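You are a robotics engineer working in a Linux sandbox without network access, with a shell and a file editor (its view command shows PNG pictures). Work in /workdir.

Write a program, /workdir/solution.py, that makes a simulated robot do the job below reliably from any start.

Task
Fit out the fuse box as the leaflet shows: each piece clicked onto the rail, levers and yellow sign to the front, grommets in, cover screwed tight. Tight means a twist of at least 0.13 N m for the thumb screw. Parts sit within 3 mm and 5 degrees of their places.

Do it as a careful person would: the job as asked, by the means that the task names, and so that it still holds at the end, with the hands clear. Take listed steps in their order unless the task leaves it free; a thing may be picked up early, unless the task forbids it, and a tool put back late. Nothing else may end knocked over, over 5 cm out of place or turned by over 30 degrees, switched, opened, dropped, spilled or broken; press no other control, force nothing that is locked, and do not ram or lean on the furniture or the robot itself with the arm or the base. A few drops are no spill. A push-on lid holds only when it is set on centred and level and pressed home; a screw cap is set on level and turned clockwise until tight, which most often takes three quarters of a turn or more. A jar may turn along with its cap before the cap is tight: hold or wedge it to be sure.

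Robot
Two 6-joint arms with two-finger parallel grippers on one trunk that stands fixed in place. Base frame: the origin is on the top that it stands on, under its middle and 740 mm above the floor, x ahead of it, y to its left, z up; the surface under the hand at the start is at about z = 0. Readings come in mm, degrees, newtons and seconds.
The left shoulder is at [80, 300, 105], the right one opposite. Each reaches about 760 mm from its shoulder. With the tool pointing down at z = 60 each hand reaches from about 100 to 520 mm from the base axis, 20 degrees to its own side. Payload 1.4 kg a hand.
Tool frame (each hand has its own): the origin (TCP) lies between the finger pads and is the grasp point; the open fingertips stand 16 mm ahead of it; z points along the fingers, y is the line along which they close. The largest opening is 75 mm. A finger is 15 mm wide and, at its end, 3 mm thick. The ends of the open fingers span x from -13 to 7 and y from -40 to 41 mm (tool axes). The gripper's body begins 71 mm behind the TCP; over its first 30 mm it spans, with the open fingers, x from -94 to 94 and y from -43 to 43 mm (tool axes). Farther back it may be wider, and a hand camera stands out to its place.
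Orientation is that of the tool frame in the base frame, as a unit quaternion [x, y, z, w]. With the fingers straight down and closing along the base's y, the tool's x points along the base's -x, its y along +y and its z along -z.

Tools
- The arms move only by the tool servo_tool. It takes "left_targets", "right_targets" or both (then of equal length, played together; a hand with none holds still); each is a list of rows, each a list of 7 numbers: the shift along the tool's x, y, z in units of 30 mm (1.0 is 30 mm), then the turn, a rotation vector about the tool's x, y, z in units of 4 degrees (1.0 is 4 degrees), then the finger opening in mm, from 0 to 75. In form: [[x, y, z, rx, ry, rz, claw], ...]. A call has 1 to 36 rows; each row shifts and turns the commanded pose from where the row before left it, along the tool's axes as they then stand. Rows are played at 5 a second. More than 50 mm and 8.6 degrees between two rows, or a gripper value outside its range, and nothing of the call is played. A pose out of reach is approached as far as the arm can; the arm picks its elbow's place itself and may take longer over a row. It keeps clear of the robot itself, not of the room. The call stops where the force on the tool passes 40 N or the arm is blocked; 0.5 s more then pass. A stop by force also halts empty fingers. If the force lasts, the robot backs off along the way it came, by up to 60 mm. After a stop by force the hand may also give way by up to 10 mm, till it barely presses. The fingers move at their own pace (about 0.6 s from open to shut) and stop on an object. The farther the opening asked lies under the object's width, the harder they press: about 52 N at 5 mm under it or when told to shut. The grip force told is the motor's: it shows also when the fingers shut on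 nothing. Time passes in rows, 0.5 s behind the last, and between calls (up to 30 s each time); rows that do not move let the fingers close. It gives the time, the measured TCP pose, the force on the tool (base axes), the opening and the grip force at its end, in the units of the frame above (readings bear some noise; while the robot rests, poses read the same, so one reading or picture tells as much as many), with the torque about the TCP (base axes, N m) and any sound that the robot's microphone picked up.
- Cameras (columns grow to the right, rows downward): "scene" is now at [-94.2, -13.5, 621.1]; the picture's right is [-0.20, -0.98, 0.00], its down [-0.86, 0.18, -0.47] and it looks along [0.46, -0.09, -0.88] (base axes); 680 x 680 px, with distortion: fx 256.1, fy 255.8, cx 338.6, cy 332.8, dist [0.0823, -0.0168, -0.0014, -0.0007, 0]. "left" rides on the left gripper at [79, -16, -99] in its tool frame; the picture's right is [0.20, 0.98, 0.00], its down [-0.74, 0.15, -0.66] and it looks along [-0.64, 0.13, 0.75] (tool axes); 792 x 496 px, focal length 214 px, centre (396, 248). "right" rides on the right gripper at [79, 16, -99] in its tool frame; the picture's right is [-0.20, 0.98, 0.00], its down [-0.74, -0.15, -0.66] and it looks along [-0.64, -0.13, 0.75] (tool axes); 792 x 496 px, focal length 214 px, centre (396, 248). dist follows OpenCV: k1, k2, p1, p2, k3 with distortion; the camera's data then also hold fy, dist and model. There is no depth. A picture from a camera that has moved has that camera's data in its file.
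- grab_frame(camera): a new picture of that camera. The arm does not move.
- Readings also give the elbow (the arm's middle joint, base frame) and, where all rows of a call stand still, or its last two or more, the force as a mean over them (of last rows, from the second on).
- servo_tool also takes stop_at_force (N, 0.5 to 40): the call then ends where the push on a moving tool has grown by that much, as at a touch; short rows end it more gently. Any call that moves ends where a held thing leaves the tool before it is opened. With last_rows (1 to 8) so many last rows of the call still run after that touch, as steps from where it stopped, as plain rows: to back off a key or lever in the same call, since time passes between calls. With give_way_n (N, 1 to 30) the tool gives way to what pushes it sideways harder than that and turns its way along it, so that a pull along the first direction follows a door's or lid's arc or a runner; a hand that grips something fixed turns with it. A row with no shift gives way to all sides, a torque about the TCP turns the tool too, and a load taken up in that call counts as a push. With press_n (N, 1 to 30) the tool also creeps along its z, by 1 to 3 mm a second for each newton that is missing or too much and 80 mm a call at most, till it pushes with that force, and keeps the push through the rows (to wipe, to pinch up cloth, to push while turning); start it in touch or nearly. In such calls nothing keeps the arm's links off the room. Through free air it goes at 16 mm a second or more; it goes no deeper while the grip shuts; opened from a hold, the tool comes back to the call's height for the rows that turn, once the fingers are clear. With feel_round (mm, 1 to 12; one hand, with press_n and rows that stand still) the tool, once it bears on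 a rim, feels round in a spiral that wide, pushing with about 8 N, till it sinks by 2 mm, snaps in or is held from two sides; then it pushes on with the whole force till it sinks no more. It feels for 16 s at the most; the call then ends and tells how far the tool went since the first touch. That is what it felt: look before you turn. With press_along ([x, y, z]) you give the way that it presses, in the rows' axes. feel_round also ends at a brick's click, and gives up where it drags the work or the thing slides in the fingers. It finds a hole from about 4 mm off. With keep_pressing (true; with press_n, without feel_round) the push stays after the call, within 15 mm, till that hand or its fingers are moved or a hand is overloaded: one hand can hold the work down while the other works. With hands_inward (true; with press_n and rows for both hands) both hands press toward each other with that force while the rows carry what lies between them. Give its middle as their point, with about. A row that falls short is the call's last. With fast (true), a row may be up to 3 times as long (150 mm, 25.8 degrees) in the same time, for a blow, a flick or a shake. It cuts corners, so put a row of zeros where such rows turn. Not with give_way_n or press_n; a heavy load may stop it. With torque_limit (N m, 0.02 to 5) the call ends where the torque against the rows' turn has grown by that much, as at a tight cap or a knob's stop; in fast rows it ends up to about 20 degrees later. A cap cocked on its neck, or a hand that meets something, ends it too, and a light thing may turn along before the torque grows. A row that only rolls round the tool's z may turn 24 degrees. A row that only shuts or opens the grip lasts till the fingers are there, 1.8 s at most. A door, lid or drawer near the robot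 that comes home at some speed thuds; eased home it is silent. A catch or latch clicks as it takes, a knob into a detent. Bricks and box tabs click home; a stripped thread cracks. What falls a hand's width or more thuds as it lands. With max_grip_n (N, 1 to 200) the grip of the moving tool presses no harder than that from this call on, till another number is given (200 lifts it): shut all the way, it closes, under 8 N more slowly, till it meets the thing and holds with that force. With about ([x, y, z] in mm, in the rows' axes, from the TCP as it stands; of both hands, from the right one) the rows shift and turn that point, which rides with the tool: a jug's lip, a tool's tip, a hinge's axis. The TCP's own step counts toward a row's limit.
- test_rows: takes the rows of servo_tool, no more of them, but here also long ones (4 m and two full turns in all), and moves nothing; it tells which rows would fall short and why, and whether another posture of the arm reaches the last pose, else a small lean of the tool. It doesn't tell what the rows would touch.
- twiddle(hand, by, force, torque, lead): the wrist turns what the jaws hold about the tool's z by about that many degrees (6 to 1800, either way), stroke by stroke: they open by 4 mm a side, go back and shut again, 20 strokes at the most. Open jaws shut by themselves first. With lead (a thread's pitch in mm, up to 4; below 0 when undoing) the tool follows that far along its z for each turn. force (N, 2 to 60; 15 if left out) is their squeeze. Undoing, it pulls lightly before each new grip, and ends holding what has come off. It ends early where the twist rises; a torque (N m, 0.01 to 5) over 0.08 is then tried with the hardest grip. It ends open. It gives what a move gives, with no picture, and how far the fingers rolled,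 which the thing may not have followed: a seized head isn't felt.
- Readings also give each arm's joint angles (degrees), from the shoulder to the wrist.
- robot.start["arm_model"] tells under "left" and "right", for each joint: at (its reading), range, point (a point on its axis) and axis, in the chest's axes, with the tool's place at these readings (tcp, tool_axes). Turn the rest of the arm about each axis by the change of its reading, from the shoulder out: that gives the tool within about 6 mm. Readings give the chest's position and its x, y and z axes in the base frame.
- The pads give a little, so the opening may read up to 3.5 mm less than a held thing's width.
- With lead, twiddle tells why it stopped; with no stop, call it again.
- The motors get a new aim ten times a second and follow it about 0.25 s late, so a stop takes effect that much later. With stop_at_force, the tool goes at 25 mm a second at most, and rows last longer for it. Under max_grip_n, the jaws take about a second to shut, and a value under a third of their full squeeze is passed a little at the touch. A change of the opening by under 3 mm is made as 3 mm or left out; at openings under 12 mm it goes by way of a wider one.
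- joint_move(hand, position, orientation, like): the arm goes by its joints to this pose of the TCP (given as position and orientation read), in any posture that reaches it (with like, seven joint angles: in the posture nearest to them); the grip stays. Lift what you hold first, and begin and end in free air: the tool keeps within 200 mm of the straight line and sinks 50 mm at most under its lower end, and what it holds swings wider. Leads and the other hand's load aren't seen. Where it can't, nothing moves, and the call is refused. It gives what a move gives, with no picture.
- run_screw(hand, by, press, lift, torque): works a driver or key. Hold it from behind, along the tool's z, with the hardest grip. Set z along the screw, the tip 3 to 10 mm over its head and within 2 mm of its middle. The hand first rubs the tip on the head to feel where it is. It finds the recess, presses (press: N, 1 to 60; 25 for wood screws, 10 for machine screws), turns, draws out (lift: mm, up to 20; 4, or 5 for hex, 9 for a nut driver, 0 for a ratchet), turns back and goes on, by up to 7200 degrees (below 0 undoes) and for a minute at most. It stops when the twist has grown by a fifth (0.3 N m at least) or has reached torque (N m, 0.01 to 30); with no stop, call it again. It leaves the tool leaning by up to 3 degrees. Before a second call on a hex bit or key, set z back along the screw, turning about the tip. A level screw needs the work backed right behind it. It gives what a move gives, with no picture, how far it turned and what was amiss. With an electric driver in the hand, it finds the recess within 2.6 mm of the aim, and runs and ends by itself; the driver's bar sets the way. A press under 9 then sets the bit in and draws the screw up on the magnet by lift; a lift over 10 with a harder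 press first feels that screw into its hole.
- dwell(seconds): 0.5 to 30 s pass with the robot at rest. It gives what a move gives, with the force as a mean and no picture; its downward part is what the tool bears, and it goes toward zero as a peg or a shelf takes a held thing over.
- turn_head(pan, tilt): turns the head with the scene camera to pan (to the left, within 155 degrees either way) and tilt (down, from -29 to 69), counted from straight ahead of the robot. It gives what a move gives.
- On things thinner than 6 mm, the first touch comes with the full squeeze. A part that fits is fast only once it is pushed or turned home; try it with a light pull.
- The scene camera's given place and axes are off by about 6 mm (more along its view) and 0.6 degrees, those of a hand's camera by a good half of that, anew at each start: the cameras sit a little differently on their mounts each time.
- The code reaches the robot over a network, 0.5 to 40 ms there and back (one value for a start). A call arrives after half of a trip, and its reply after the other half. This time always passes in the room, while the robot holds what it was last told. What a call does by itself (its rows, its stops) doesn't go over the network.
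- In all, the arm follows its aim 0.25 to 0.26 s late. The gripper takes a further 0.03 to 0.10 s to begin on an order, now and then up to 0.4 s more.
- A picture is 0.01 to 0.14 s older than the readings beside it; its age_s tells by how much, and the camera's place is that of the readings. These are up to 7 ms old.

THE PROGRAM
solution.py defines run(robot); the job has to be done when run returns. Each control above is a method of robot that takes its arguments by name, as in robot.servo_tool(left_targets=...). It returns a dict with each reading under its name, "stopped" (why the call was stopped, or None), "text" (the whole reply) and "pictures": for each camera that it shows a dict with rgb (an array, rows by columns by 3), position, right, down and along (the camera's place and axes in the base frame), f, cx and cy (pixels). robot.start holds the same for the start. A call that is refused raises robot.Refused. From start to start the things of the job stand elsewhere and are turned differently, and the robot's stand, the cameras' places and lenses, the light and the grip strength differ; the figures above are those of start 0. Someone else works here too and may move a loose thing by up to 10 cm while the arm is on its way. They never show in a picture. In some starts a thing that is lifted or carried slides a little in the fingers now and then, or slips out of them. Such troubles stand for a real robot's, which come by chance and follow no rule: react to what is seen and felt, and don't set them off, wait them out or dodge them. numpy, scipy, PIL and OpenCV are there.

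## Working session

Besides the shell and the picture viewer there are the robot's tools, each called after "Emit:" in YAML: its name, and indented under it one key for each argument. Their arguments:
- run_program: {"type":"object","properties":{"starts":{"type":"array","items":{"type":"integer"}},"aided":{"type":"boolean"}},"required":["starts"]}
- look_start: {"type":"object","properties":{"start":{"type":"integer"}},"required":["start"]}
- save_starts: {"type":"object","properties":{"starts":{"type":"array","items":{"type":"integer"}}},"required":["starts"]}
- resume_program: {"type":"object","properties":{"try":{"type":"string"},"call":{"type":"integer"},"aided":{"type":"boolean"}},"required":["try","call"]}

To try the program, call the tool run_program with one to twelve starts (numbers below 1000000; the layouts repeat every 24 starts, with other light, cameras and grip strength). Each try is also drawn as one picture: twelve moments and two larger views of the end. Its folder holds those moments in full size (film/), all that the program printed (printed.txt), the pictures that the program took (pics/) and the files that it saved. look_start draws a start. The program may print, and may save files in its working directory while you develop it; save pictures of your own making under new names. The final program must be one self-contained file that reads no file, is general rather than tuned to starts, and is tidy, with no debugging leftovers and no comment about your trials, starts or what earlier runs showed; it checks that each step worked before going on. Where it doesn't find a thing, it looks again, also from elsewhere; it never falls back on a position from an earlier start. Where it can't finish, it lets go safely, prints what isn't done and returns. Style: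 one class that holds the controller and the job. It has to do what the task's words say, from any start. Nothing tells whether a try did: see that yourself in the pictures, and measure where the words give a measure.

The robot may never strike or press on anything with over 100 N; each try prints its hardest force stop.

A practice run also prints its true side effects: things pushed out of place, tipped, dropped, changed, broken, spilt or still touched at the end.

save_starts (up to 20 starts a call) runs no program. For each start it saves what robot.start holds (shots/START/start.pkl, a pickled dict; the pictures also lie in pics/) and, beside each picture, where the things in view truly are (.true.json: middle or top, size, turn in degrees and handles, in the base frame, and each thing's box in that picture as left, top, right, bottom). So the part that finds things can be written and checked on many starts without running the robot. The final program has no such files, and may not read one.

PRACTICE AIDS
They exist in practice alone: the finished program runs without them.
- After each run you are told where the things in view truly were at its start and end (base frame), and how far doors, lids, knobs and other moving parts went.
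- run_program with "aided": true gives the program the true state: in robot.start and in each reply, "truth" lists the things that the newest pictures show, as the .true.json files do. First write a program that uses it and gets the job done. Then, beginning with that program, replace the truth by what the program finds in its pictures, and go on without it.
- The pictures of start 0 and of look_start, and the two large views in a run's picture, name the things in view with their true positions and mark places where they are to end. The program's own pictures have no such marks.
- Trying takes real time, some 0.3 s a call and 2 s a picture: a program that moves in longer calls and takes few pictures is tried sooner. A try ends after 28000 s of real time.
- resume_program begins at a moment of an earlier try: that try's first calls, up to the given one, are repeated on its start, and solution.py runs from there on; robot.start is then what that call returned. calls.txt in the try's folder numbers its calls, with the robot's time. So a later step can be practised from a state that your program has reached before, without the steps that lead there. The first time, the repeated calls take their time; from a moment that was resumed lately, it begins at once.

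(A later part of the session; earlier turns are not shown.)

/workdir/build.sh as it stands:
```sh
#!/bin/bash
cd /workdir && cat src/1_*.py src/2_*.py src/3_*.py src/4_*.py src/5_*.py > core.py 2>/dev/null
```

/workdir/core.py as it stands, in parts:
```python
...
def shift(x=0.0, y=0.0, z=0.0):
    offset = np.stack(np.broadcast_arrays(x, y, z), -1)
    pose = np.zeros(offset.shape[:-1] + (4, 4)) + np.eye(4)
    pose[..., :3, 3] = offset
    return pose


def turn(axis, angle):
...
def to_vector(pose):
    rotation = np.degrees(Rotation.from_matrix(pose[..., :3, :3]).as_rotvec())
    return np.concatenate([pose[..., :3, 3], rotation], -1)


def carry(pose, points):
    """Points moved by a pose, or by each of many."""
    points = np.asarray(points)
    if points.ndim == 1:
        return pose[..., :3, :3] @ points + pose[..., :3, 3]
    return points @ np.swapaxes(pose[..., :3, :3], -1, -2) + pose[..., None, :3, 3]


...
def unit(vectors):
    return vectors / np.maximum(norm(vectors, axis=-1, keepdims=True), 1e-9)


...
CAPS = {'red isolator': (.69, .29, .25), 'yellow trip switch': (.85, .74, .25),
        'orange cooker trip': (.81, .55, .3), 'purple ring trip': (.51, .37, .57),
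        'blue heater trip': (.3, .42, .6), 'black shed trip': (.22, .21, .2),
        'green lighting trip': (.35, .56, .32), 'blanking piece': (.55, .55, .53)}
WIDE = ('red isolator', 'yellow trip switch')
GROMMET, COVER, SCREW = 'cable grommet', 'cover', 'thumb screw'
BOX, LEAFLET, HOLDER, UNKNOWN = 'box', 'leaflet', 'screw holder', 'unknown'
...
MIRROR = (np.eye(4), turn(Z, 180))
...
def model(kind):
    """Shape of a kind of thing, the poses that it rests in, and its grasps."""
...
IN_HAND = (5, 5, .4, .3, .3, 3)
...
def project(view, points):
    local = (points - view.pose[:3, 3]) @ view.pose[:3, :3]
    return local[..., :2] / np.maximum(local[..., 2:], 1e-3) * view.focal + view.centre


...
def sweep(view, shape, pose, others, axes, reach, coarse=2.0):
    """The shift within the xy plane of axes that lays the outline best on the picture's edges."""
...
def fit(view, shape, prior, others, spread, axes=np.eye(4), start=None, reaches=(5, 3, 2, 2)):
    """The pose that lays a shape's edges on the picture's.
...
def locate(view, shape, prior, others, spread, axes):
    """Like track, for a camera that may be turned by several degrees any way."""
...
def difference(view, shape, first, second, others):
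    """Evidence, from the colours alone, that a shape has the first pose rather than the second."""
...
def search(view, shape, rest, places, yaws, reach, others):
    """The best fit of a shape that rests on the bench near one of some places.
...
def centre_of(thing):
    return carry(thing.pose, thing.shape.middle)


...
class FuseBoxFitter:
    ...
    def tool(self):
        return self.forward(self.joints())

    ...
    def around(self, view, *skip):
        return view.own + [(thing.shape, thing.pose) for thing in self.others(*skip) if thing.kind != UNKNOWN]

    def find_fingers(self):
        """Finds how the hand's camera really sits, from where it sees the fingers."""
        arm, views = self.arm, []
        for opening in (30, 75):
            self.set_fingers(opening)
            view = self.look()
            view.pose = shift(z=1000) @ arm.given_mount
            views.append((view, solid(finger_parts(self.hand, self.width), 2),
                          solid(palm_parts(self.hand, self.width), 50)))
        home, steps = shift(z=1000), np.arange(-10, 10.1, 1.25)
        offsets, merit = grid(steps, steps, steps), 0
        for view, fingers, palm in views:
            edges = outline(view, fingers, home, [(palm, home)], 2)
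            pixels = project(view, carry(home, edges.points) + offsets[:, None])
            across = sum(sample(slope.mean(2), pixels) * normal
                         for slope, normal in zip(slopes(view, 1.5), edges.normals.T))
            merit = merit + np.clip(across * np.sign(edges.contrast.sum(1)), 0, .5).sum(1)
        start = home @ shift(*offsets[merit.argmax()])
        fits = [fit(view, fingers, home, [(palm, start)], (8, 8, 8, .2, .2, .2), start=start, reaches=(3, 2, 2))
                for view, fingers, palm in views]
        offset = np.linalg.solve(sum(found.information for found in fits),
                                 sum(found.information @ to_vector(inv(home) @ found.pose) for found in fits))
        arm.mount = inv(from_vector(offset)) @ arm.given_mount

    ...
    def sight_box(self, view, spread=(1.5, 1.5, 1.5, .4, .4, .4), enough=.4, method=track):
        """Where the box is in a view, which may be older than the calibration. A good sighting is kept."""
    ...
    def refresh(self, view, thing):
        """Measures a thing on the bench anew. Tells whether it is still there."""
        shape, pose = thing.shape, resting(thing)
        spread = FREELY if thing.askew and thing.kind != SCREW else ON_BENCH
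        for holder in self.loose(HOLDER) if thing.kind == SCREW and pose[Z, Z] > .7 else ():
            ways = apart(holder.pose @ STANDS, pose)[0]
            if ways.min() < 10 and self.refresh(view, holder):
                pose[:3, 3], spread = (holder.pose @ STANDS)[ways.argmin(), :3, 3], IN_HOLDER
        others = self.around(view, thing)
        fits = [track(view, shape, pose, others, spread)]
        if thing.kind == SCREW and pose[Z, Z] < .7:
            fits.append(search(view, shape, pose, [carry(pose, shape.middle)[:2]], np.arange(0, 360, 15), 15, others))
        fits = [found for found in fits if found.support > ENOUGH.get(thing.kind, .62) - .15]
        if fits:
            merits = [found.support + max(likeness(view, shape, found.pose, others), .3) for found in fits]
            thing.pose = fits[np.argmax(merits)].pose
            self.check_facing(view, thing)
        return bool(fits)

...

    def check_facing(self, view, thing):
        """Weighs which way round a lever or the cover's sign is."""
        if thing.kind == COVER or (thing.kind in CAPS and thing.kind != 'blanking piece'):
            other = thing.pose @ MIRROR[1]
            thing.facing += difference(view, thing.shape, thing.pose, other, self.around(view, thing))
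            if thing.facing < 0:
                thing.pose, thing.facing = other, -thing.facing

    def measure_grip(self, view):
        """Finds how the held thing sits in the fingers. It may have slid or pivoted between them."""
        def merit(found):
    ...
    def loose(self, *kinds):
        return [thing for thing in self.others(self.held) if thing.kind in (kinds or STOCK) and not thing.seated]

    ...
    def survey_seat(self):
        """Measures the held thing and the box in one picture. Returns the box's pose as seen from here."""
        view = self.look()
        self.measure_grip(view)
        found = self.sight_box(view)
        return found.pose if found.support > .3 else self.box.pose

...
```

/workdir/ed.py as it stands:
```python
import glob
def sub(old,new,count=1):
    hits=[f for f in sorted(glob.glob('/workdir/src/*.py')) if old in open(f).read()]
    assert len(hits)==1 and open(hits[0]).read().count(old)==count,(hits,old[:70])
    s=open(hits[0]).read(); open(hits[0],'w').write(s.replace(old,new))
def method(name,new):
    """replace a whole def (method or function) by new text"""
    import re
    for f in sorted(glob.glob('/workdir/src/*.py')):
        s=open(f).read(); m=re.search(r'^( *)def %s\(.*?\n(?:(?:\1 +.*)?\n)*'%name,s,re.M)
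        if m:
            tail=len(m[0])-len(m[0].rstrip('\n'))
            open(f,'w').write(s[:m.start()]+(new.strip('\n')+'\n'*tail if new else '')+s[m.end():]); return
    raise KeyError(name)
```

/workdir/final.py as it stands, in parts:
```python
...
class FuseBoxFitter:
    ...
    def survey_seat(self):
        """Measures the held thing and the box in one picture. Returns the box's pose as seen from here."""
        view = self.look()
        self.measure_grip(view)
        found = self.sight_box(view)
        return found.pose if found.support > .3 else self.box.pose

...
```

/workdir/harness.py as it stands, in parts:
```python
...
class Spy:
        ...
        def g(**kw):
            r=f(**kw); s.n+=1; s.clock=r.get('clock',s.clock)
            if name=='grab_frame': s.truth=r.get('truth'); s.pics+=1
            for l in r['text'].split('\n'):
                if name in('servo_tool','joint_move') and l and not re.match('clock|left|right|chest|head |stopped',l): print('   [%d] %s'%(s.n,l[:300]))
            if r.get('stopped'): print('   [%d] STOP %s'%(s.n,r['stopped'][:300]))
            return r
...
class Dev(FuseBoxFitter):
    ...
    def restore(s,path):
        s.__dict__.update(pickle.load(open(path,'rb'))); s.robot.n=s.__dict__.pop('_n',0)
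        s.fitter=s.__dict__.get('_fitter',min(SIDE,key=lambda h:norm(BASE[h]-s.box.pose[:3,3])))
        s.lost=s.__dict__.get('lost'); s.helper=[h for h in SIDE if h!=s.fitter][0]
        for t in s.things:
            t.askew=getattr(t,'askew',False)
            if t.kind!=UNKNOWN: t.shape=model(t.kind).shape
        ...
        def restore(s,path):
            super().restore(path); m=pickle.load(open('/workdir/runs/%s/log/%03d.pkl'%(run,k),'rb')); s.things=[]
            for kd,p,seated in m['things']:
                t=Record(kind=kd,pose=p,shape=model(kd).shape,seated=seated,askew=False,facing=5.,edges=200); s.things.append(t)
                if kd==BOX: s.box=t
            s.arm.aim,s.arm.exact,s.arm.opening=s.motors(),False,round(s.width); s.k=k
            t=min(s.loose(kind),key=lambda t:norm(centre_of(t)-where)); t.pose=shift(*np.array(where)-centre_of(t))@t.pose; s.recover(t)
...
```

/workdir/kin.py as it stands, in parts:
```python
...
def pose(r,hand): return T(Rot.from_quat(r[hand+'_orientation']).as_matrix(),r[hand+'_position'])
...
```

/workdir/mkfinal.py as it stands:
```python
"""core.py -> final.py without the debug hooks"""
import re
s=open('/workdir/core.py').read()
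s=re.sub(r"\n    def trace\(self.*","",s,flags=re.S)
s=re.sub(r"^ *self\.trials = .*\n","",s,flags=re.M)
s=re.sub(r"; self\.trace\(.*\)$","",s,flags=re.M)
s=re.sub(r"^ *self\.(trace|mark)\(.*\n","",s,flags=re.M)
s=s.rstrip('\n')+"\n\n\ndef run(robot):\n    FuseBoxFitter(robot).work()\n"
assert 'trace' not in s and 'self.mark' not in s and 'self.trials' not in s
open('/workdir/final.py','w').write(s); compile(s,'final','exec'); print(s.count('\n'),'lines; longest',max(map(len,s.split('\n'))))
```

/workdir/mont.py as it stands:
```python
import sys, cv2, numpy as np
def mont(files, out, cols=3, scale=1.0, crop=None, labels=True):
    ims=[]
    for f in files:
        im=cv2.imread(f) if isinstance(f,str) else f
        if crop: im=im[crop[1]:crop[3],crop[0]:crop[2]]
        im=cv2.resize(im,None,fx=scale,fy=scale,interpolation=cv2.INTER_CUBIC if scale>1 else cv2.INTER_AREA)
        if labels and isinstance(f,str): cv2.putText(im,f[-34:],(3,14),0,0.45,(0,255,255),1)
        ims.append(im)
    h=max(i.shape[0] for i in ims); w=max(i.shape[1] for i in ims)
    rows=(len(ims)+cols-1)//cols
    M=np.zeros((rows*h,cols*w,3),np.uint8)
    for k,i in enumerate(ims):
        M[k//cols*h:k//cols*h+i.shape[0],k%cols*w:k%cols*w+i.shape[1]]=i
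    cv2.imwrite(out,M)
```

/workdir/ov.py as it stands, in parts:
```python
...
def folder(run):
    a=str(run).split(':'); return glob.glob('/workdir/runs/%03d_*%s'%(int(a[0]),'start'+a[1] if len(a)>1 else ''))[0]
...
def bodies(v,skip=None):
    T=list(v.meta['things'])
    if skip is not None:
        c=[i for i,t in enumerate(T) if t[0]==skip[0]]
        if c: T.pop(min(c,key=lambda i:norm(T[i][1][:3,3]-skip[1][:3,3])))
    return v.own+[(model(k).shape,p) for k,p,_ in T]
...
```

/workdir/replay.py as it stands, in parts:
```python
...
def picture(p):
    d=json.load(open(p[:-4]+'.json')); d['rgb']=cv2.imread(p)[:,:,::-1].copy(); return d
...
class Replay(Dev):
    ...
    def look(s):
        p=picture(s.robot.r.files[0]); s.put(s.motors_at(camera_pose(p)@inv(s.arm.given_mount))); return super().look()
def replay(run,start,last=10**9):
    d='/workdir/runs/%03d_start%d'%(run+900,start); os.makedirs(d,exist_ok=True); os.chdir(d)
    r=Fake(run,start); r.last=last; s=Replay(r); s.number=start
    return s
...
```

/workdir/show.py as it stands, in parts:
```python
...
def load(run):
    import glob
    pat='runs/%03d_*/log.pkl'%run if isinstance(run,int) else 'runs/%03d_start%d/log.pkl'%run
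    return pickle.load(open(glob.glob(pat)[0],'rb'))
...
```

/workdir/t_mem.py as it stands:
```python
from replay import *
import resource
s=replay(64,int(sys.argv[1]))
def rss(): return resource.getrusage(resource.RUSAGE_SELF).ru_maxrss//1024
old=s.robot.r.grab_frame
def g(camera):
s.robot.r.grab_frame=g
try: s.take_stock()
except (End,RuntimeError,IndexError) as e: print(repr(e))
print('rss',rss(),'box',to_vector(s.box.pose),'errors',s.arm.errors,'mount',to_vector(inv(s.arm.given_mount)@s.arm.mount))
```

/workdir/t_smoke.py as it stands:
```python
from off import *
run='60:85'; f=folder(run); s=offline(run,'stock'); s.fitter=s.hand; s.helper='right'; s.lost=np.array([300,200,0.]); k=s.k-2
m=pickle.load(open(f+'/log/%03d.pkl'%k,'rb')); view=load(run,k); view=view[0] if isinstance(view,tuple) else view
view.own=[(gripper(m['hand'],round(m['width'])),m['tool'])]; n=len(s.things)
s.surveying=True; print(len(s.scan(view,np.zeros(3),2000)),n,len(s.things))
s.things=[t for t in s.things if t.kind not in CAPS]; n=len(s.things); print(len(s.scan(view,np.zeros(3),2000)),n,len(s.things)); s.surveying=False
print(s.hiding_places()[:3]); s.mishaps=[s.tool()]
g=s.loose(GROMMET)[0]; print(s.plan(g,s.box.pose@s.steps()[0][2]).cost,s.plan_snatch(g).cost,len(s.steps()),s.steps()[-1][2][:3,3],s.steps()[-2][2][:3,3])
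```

View /workdir/v/a.png

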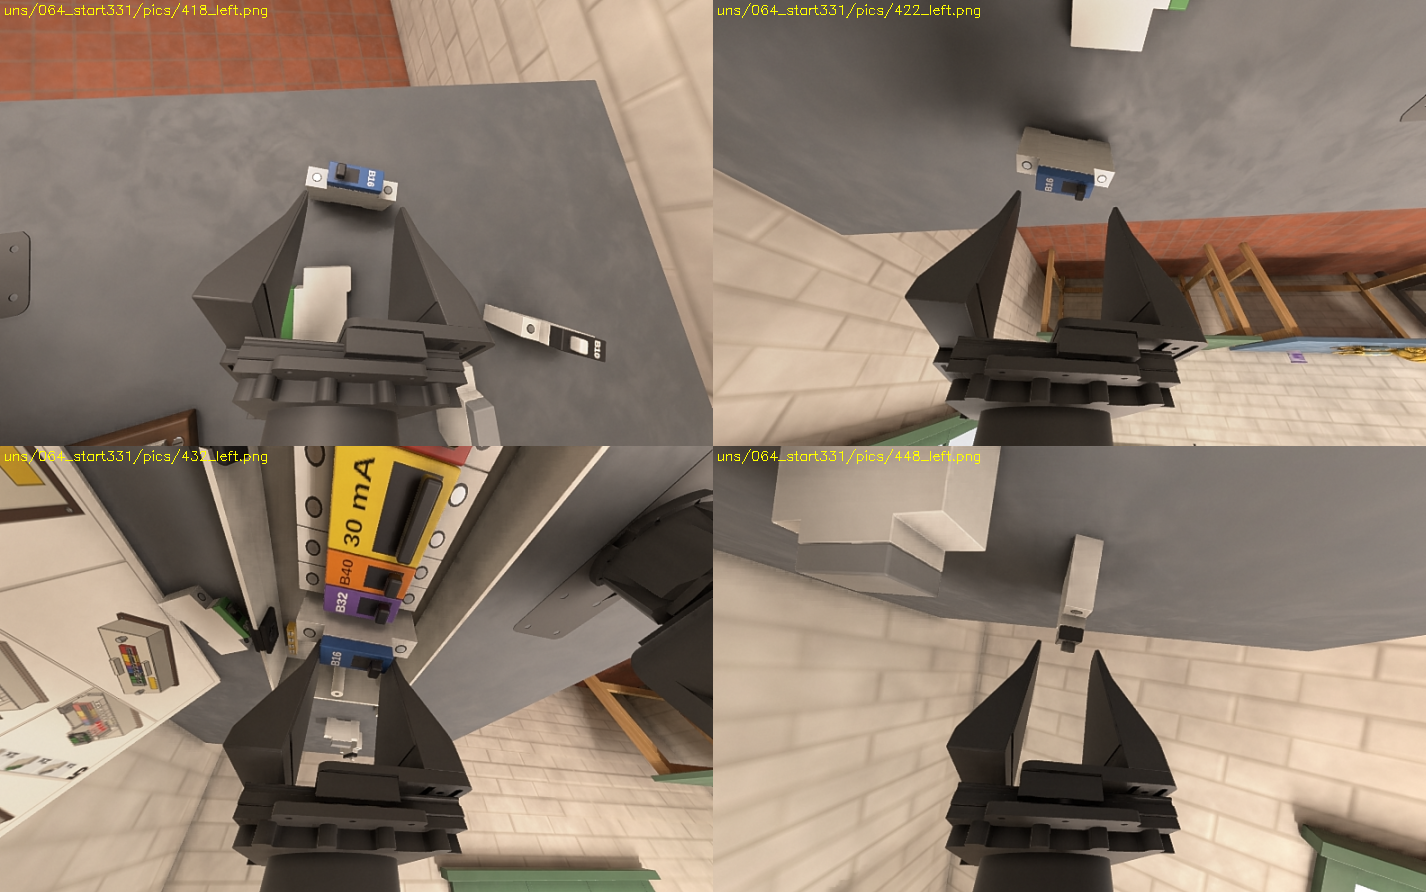

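```bash
cd /workdir && cat > t_331b.py <<'EOF'
from replay import *
import io,contextlib
s=replay(64,331); s.restore('st.pkl'); s.k=100
kind='black shed trip'; t=s.loose(kind)[0]; shape=t.shape; s.things=[x for x in s.things if x.kind in (BOX,LEAFLET,'blanking piece')]
def view(k,w):
    s.robot.r.files=['/workdir/runs/064_start331/pics/%03d_left.png'%k]; s.reading=dict(s.reading,left_width=w); s.robot.r.reading=s.reading
    with contextlib.redirect_stdout(io.StringIO()): return s.look()
for k,w,held in ((418,64,0),(448,38,0),(459,17,1),(466,38,0),(469,64,0),(481,44,1),(496,44,1),(544,44,1),(550,64,0),(553,64,0),(557,64,0),(566,44,1)):
    v=view(k,w); B=s.around(v)
    if held:
        G=[g for g in model(kind).grasps if abs(g.width-w)<3]
        F=[(sweep(v,shape,v.tool@inv(g.pose),B,v.tool@turn(X,90),6),g) for g in G]; F.sort(key=lambda f:-f[0][0])
        f=max((fit(v,shape,p[1],B,IN_HAND,v.tool@turn(X,90)) for p,g in F[:8]),key=lambda f:f.count*f.support)
    else:
        place=t.pose[:2,3] if k<450 else (v.tool@shift(z=32))[:2,3]
        f=search(v,shape,np.eye(4),[place],np.arange(0,180,10),30,B)
    d=difference(v,shape,f.pose,f.pose@MIRROR[1],B); p=f.pose if d>0 else f.pose@MIRROR[1]
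    lever=project(v,carry(p,np.array([[0,-12,68],[0,12,68.]])))
    print(k,'%.2f'%f.support,'evidence %.1f'%abs(d),'yaw %.0f'%to_vector(p)[5],'lever px',lever[0].round(),'other',lever[1].round(),'steep %.2f'%(unit(v.pose[:3,3]-carry(p,(0,0,65)))@p[:3,Z]))
EOF
timeout 550 python t_331b.py 2>&1 | tail -30
```

```text
418 0.80 evidence 4.3 yaw -26 lever px [647. 385.] other [675. 392.] steep 0.52
448 0.76 evidence 5.5 yaw 153 lever px [390. 228.] other [393. 226.] steep 0.10
459 0.90 evidence 10.1 yaw 89 lever px [386. 270.] other [389. 275.] steep -0.09
466 0.73 evidence 5.8 yaw 89 lever px [390. 238.] other [393. 237.] steep 0.08
469 0.74 evidence 2.3 yaw -90 lever px [402. 222.] other [370. 217.] steep 0.71
481 0.63 evidence 3.3 yaw 90 lever px [408. 268.] other [369. 262.] steep 0.55
496 0.65 evidence 3.7 yaw 90 lever px [408. 268.] other [369. 262.] steep 0.55
544 0.75 evidence 4.7 yaw 179 lever px [408. 268.] other [369. 262.] steep 0.55
550 0.80 evidence 2.5 yaw 179 lever px [409. 234.] other [377. 228.] steep 0.68
553 0.64 evidence 1.0 yaw 180 lever px [376. 207.] other [410. 213.] steep 0.86
557 0.86 evidence 2.8 yaw 179 lever px [408. 218.] other [375. 212.] steep 0.73
566 0.58 evidence 2.8 yaw -90 lever px [413. 254.] other [371. 248.] steep 0.59
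```

```bash
cd /workdir && cat off.py | cut -c1-260 | head -30; cat > t_face.py <<'EOF'
from off import *
import collections
E=collections.defaultdict(list); S=[]
for f in sorted(glob.glob('/workdir/runs/0[56][90]_start*/log.txt'))[int(sys.argv[1])::2]:
    r,st=map(int,re.findall(r'(\d+)_start(\d+)',f)[0]); run='%d:%d'%(r,st); L=open(f).read()
    for k in set(map(int,re.findall(r'#(\d+) grip',L)))&set(map(int,re.findall(r'#(\d+) box',L))):
        try: m=pickle.load(open(folder(run)+'/log/%03d.pkl'%k,'rb')); kind,pose=m['fits'][0]
        except Exception: continue
        if kind not in CAPS or kind=='blanking piece': continue
        v=load(run,k); B=[b for b in bodies(v) if b[0] is not model(kind).shape]
        d=difference(v,model(kind).shape,pose,pose@MIRROR[1],B); E[kind].append(d)
        if d<1: S.append((run,k,kind,round(d,1)))
for k,e in E.items(): print(k,len(e),np.percentile(e,[0,10,50,100]).round(1))
print(S)
EOF
(timeout 560 python t_face.py 0 > /tmp/a.txt 2>&1 & timeout 560 python t_face.py 1 > /tmp/b.txt 2>&1; wait); cut -c1-600 /tmp/a.txt /tmp/b.txt
```

```text
from harness import *
from ov import folder,load,draw,bodies
from mont import mont
def offline(run,state=None,k=None):
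    f=folder(run); S=sorted(glob.glob(f+'/state_*.pkl'),key=os.path.getmtime)
    s=object.__new__(FuseBoxFitter); s.mishaps=[]; s.__dict__.update(pickle.load(open(f+'/state_%s.pkl'%state if state else S[-1],'rb')))
    k=k or s.k; m=pickle.load(open(f+'/log/%03d.pkl'%k,'rb')); s.reading=m['reading']
    for t in s.things:
        if t.kind!=UNKNOWN: t.shape=model(t.kind).shape
    return s
def why(s,thing,pose=None):
    s.chart(thing); G=model(thing.kind).grasps
    for p in symmetries(thing.kind,levelled(thing.kind,thing.pose if pose is None else pose))[:2]:
      for g in G:
        t=p@g.pose
        if t[2,2]>-.3: continue
        q,sl=s.inverse(t); qb,sb=s.inverse(t@shift(z=-24))
        if sl>-3: print('  w%d lean %4d down %.2f slack %.1f back %.1f room %.1f %.1f'%(g.width,g.lean,t[2,2],sl,sb,*s.clearance(np.array([q,qb]),round(g.width)+9)),q.round())
def why2(s,thing,top=6):
    s.chart(thing); G=model(thing.kind).grasps; R=[]
    for p in symmetries(thing.kind,levelled(thing.kind,thing.pose))[:2]:
      for g in G:
        t=p@g.pose; q,sl=s.inverse(t); sb=s.inverse(t@shift(z=-24))[1]
        if t[2,2]>-.3: continue
        skin=gripper(s.hand,round(g.width)+9).skin; P=carry(t,skin); give=np.where(skin[:,2]>-14,2.5,0); a=np.minimum(s.gaps(P)+give,P[:,2]+2*give); k=a.argmin()
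        room=s.clearance(q[None],round(g.width)+9)[0] if sl>0 else a[k]
        R.append((min(room-4.5,min(sl,sb+1)-3.5),'  w%d/%d lean %4d slack %.1f %.1f room %.1f hand %.1f at tool %s world %s'%(g.width,round(g.width)+9,g.lean,sl,sb,room,a[k],skin[k].round(),P[k].round())))
    for _,l in sorted(R,reverse=True)[:top]: print(l)
red isolator 6 [ 8.   9.  10.1 11. ]
black shed trip 5 [0.7 0.8 1.4 2.3]
yellow trip switch 5 [8.4 8.5 8.6 9.9]
orange cooker trip 5 [4.4 4.6 4.8 5.1]
green lighting trip 10 [7.2 7.4 7.6 8. ]
purple ring trip 5 [6.6 6.7 6.8 7.2]
blue heater trip 5 [6.7 6.8 7.1 8. ]
[('60:86', 74, 'black shed trip', 0.7), ('60:88', 77, 'black shed trip', 0.9)]
orange cooker trip 7 [3.9 4.2 5.  5.2]
purple ring trip 7 [5.7 5.8 6.7 7. ]
blue heater trip 6 [6.3 6.6 7.  7.5]
black shed trip 6 [2.2 2.4 2.8 4.4]
red isolator 7 [ 8.4  8.8  9.4 11.8]
green lighting trip 12 [6.8 7.1 7.3 8. ]
yellow trip switch 6 [ 7.6  7.8  9.  15.9]
[]
```

```bash
cd /workdir && cat > e2.py <<'EOF'
from ed import *
method('check_facing','''    def check_facing(self, view, thing):
        """Weighs which way round a lever or the cover's sign is, unless it is seen end-on. Tells if it was mistaken."""
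        marked = thing.kind in (COVER, *CAPS) and thing.kind != 'blanking piece'
        if not marked or abs(unit(view.pose[:3, 3] - centre_of(thing)) @ thing.pose[:3, Y]) > .9:
            return False
        other = thing.pose @ MIRROR[1]
        evidence = thing.facing + difference(view, thing.shape, thing.pose, other, self.around(view, thing))
        thing.pose, thing.facing = other if evidence < 0 else thing.pose, abs(evidence)
        return evidence < 0
''')
sub('''        view = self.look()
        self.measure_grip(view)
        found = self.sight_box(view)
''','''        view, thing = self.look(), self.held
        thing.facing = .5
        if self.measure_grip(view).support > .4 and self.check_facing(view, thing):
            self.grip = self.grip @ MIRROR[1]
            raise RuntimeError('the %s is held the wrong way round' % thing.kind)
        found = self.sight_box(view)
''')
sub('''"""Measures the held thing and the box in one picture. Returns the box's pose as seen from here."""''','''"""Checks the held thing and measures the box in one picture. Returns the box's pose as seen from here."""''')
EOF
python e2.py && ./build.sh && grep -n "^MIRROR" src/*.py && sed -i "s/if kind not in CAPS or kind=='blanking piece': continue/if kind!=COVER: continue/; s/if d<1: S.append((run,k,kind,round(d,1)))/S.append((round(d,1),round(abs(unit(v.pose[:3,3]-carry(pose,model(kind).shape.middle))@pose[:3,Y]),2)))/; s/0\[56\]\[90\]_start/0[456]*_start/" t_face.py && (timeout 560 python t_face.py 0 > /tmp/a.txt 2>&1 & timeout 560 python t_face.py 1 > /tmp/b.txt 2>&1; wait); sed 's/np.float64//g' /tmp/a.txt /tmp/b.txt | cut -c1-600; sed -i "s/'steep %.2f'%(\(.*\)@p\[:3,Z\]))/'endon %.2f'%(unit(v.pose[:3,3]-carry(p,shape.middle))@p[:3,Y]))/" t_331b.py; python t_331b.py | cut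 -c1-100
```

```text
src/2_shapes.py:221:MIRROR = (np.eye(4), turn(Z, 180))
src/3_vision.py:8:MIRRORED = ((-.7, -.35, .1, .6), (.27, .44, .48, .62))      # the rise of a mirrored ray, and the brightness there
cover 14 [1.3 1.4 1.5 9.8]
[(1.4, (0.24)), (1.5, (0.27)), (1.4, (0.25)), (1.5, (0.26)), (1.4, (0.27)), (1.6, (0.25)), (9.8, (0.45)), (1.5, (0.28)), (1.7, (0.25)), (1.6, (0.23)), (1.5, (0.23)), (1.5, (0.25)), (1.3, (0.21)), (1.9, (0.28))]
cover 14 [1.4 1.5 1.6 6. ]
[(1.6, (0.27)), (1.4, (0.26)), (3.4, (0.24)), (1.6, (0.25)), (6.0, (0.46)), (1.5, (0.26)), (1.6, (0.26)), (4.1, (0.28)), (1.8, (0.29)), (1.5, (0.26)), (3.5, (0.26)), (1.7, (0.26)), (1.6, (0.24)), (1.5, (0.23))]
418 0.80 evidence 4.3 yaw -26 lever px [647. 385.] other [675. 392.] endon -0.80
448 0.76 evidence 5.5 yaw 153 lever px [390. 228.] other [393. 226.] endon 0.96
459 0.90 evidence 10.1 yaw 89 lever px [386. 270.] other [389. 275.] endon 0.98
466 0.73 evidence 5.8 yaw 89 lever px [390. 238.] other [393. 237.] endon 0.96
469 0.74 evidence 2.3 yaw -90 lever px [402. 222.] other [370. 217.] endon 0.05
481 0.63 evidence 3.3 yaw 90 lever px [408. 268.] other [369. 262.] endon 0.10
496 0.65 evidence 3.7 yaw 90 lever px [408. 268.] other [369. 262.] endon 0.10
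544 0.75 evidence 4.7 yaw 179 lever px [408. 268.] other [369. 262.] endon 0.10
550 0.80 evidence 2.5 yaw 179 lever px [409. 234.] other [377. 228.] endon 0.09
553 0.64 evidence 1.0 yaw 180 lever px [376. 207.] other [410. 213.] endon -0.07
557 0.86 evidence 2.8 yaw 179 lever px [408. 218.] other [375. 212.] endon 0.09
566 0.58 evidence 2.8 yaw -90 lever px [413. 254.] other [371. 248.] endon 0.10
```

```bash
cd /workdir && python mkfinal.py && python lint.py && cp final.py solution.py && (timeout 400 python t_mem.py 331 2>&1 | grep -E "rss|Error" | tail -9 | cut -c1-150 > /tmp/a.txt & python t_smoke.py 2>&1 | tail -1; python - <<'EOF'
import sys; sys.path.insert(0,'/workdir')
from replay import *
import io,contextlib
s=replay(64,331); s.restore('st.pkl'); s.k=100
kind='black shed trip'; t=s.loose(kind)[0]; shape=t.shape
for k,flip in ((481,0),(481,1),(566,0),(566,1)):
    s.robot.r.files=['/workdir/runs/064_start331/pics/%03d_left.png'%k]*2; s.reading=dict(s.reading,left_width=44); s.robot.r.reading=s.reading; s.held=None
    with contextlib.redirect_stdout(io.StringIO()):
        v=s.look(); B=s.around(v,t)
        F=sorted([(sweep(v,shape,v.tool@inv(g.pose),B,v.tool@turn(X,90),6)) for g in model(kind).grasps if g.seats],key=lambda f:-f[0])
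        f=max((fit(v,shape,p[1],B,IN_HAND,v.tool@turn(X,90)) for p in F[:8]),key=lambda f:f.count*f.support)
        s.held=t; s.grip=inv(v.tool)@f.pose@MIRROR[flip]; yaw=to_vector(v.tool@s.grip)[5]
        try: s.survey_seat(); r='ok'
        except RuntimeError as e: r=str(e)
    print(k,'believed yaw %.0f'%yaw,r,'now %.0f'%to_vector(v.tool@s.grip)[5])
EOF
wait); cat /tmp/a.txt
```

```text
2424 lines; longest 120
unused def run
unused def __init__
undefined set()
undefined attrs set()
3.497544891922458 1.3240162918644887 17 [132.    0.   63.2] [-132.     0.    63.2]
481 believed yaw -90 the black shed trip is held the wrong way round now 90
481 believed yaw 90 ok now 90
566 believed yaw -90 ok now -90
566 believed yaw 90 the black shed trip is held the wrong way round now -90
rss 240 197 PIC 053_left.png
rss 240 202 PIC 057_left.png
rss 253 206 PIC 061_left.png
rss 253 211 PIC 065_left.png
rss 308 308 PIC 070_left.png
rss 308 308 PIC 074_left.png
rss 308 286 PIC 078_left.png
rss 308 286 PIC 083_left.png
rss 308 box [280.1 343.    0.    0.    0.  -90. ] errors [-0.2  0.   0.3 -1.3  0.6  1.8 -6.3 -6.1  0.9 -0.1 -0.9  1.1 -0.7  0.3  0.2  0.3  0. ] mount 
```

```bash
cd /workdir && rm -rf src_bak9 && cp -r src src_bak9 && cp solution.py final_065.py
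sync; free -m | head -2
```

```text
               total        used        free      shared  buff/cache   available
Mem:            3984         392        2775          13        1064        3592
```

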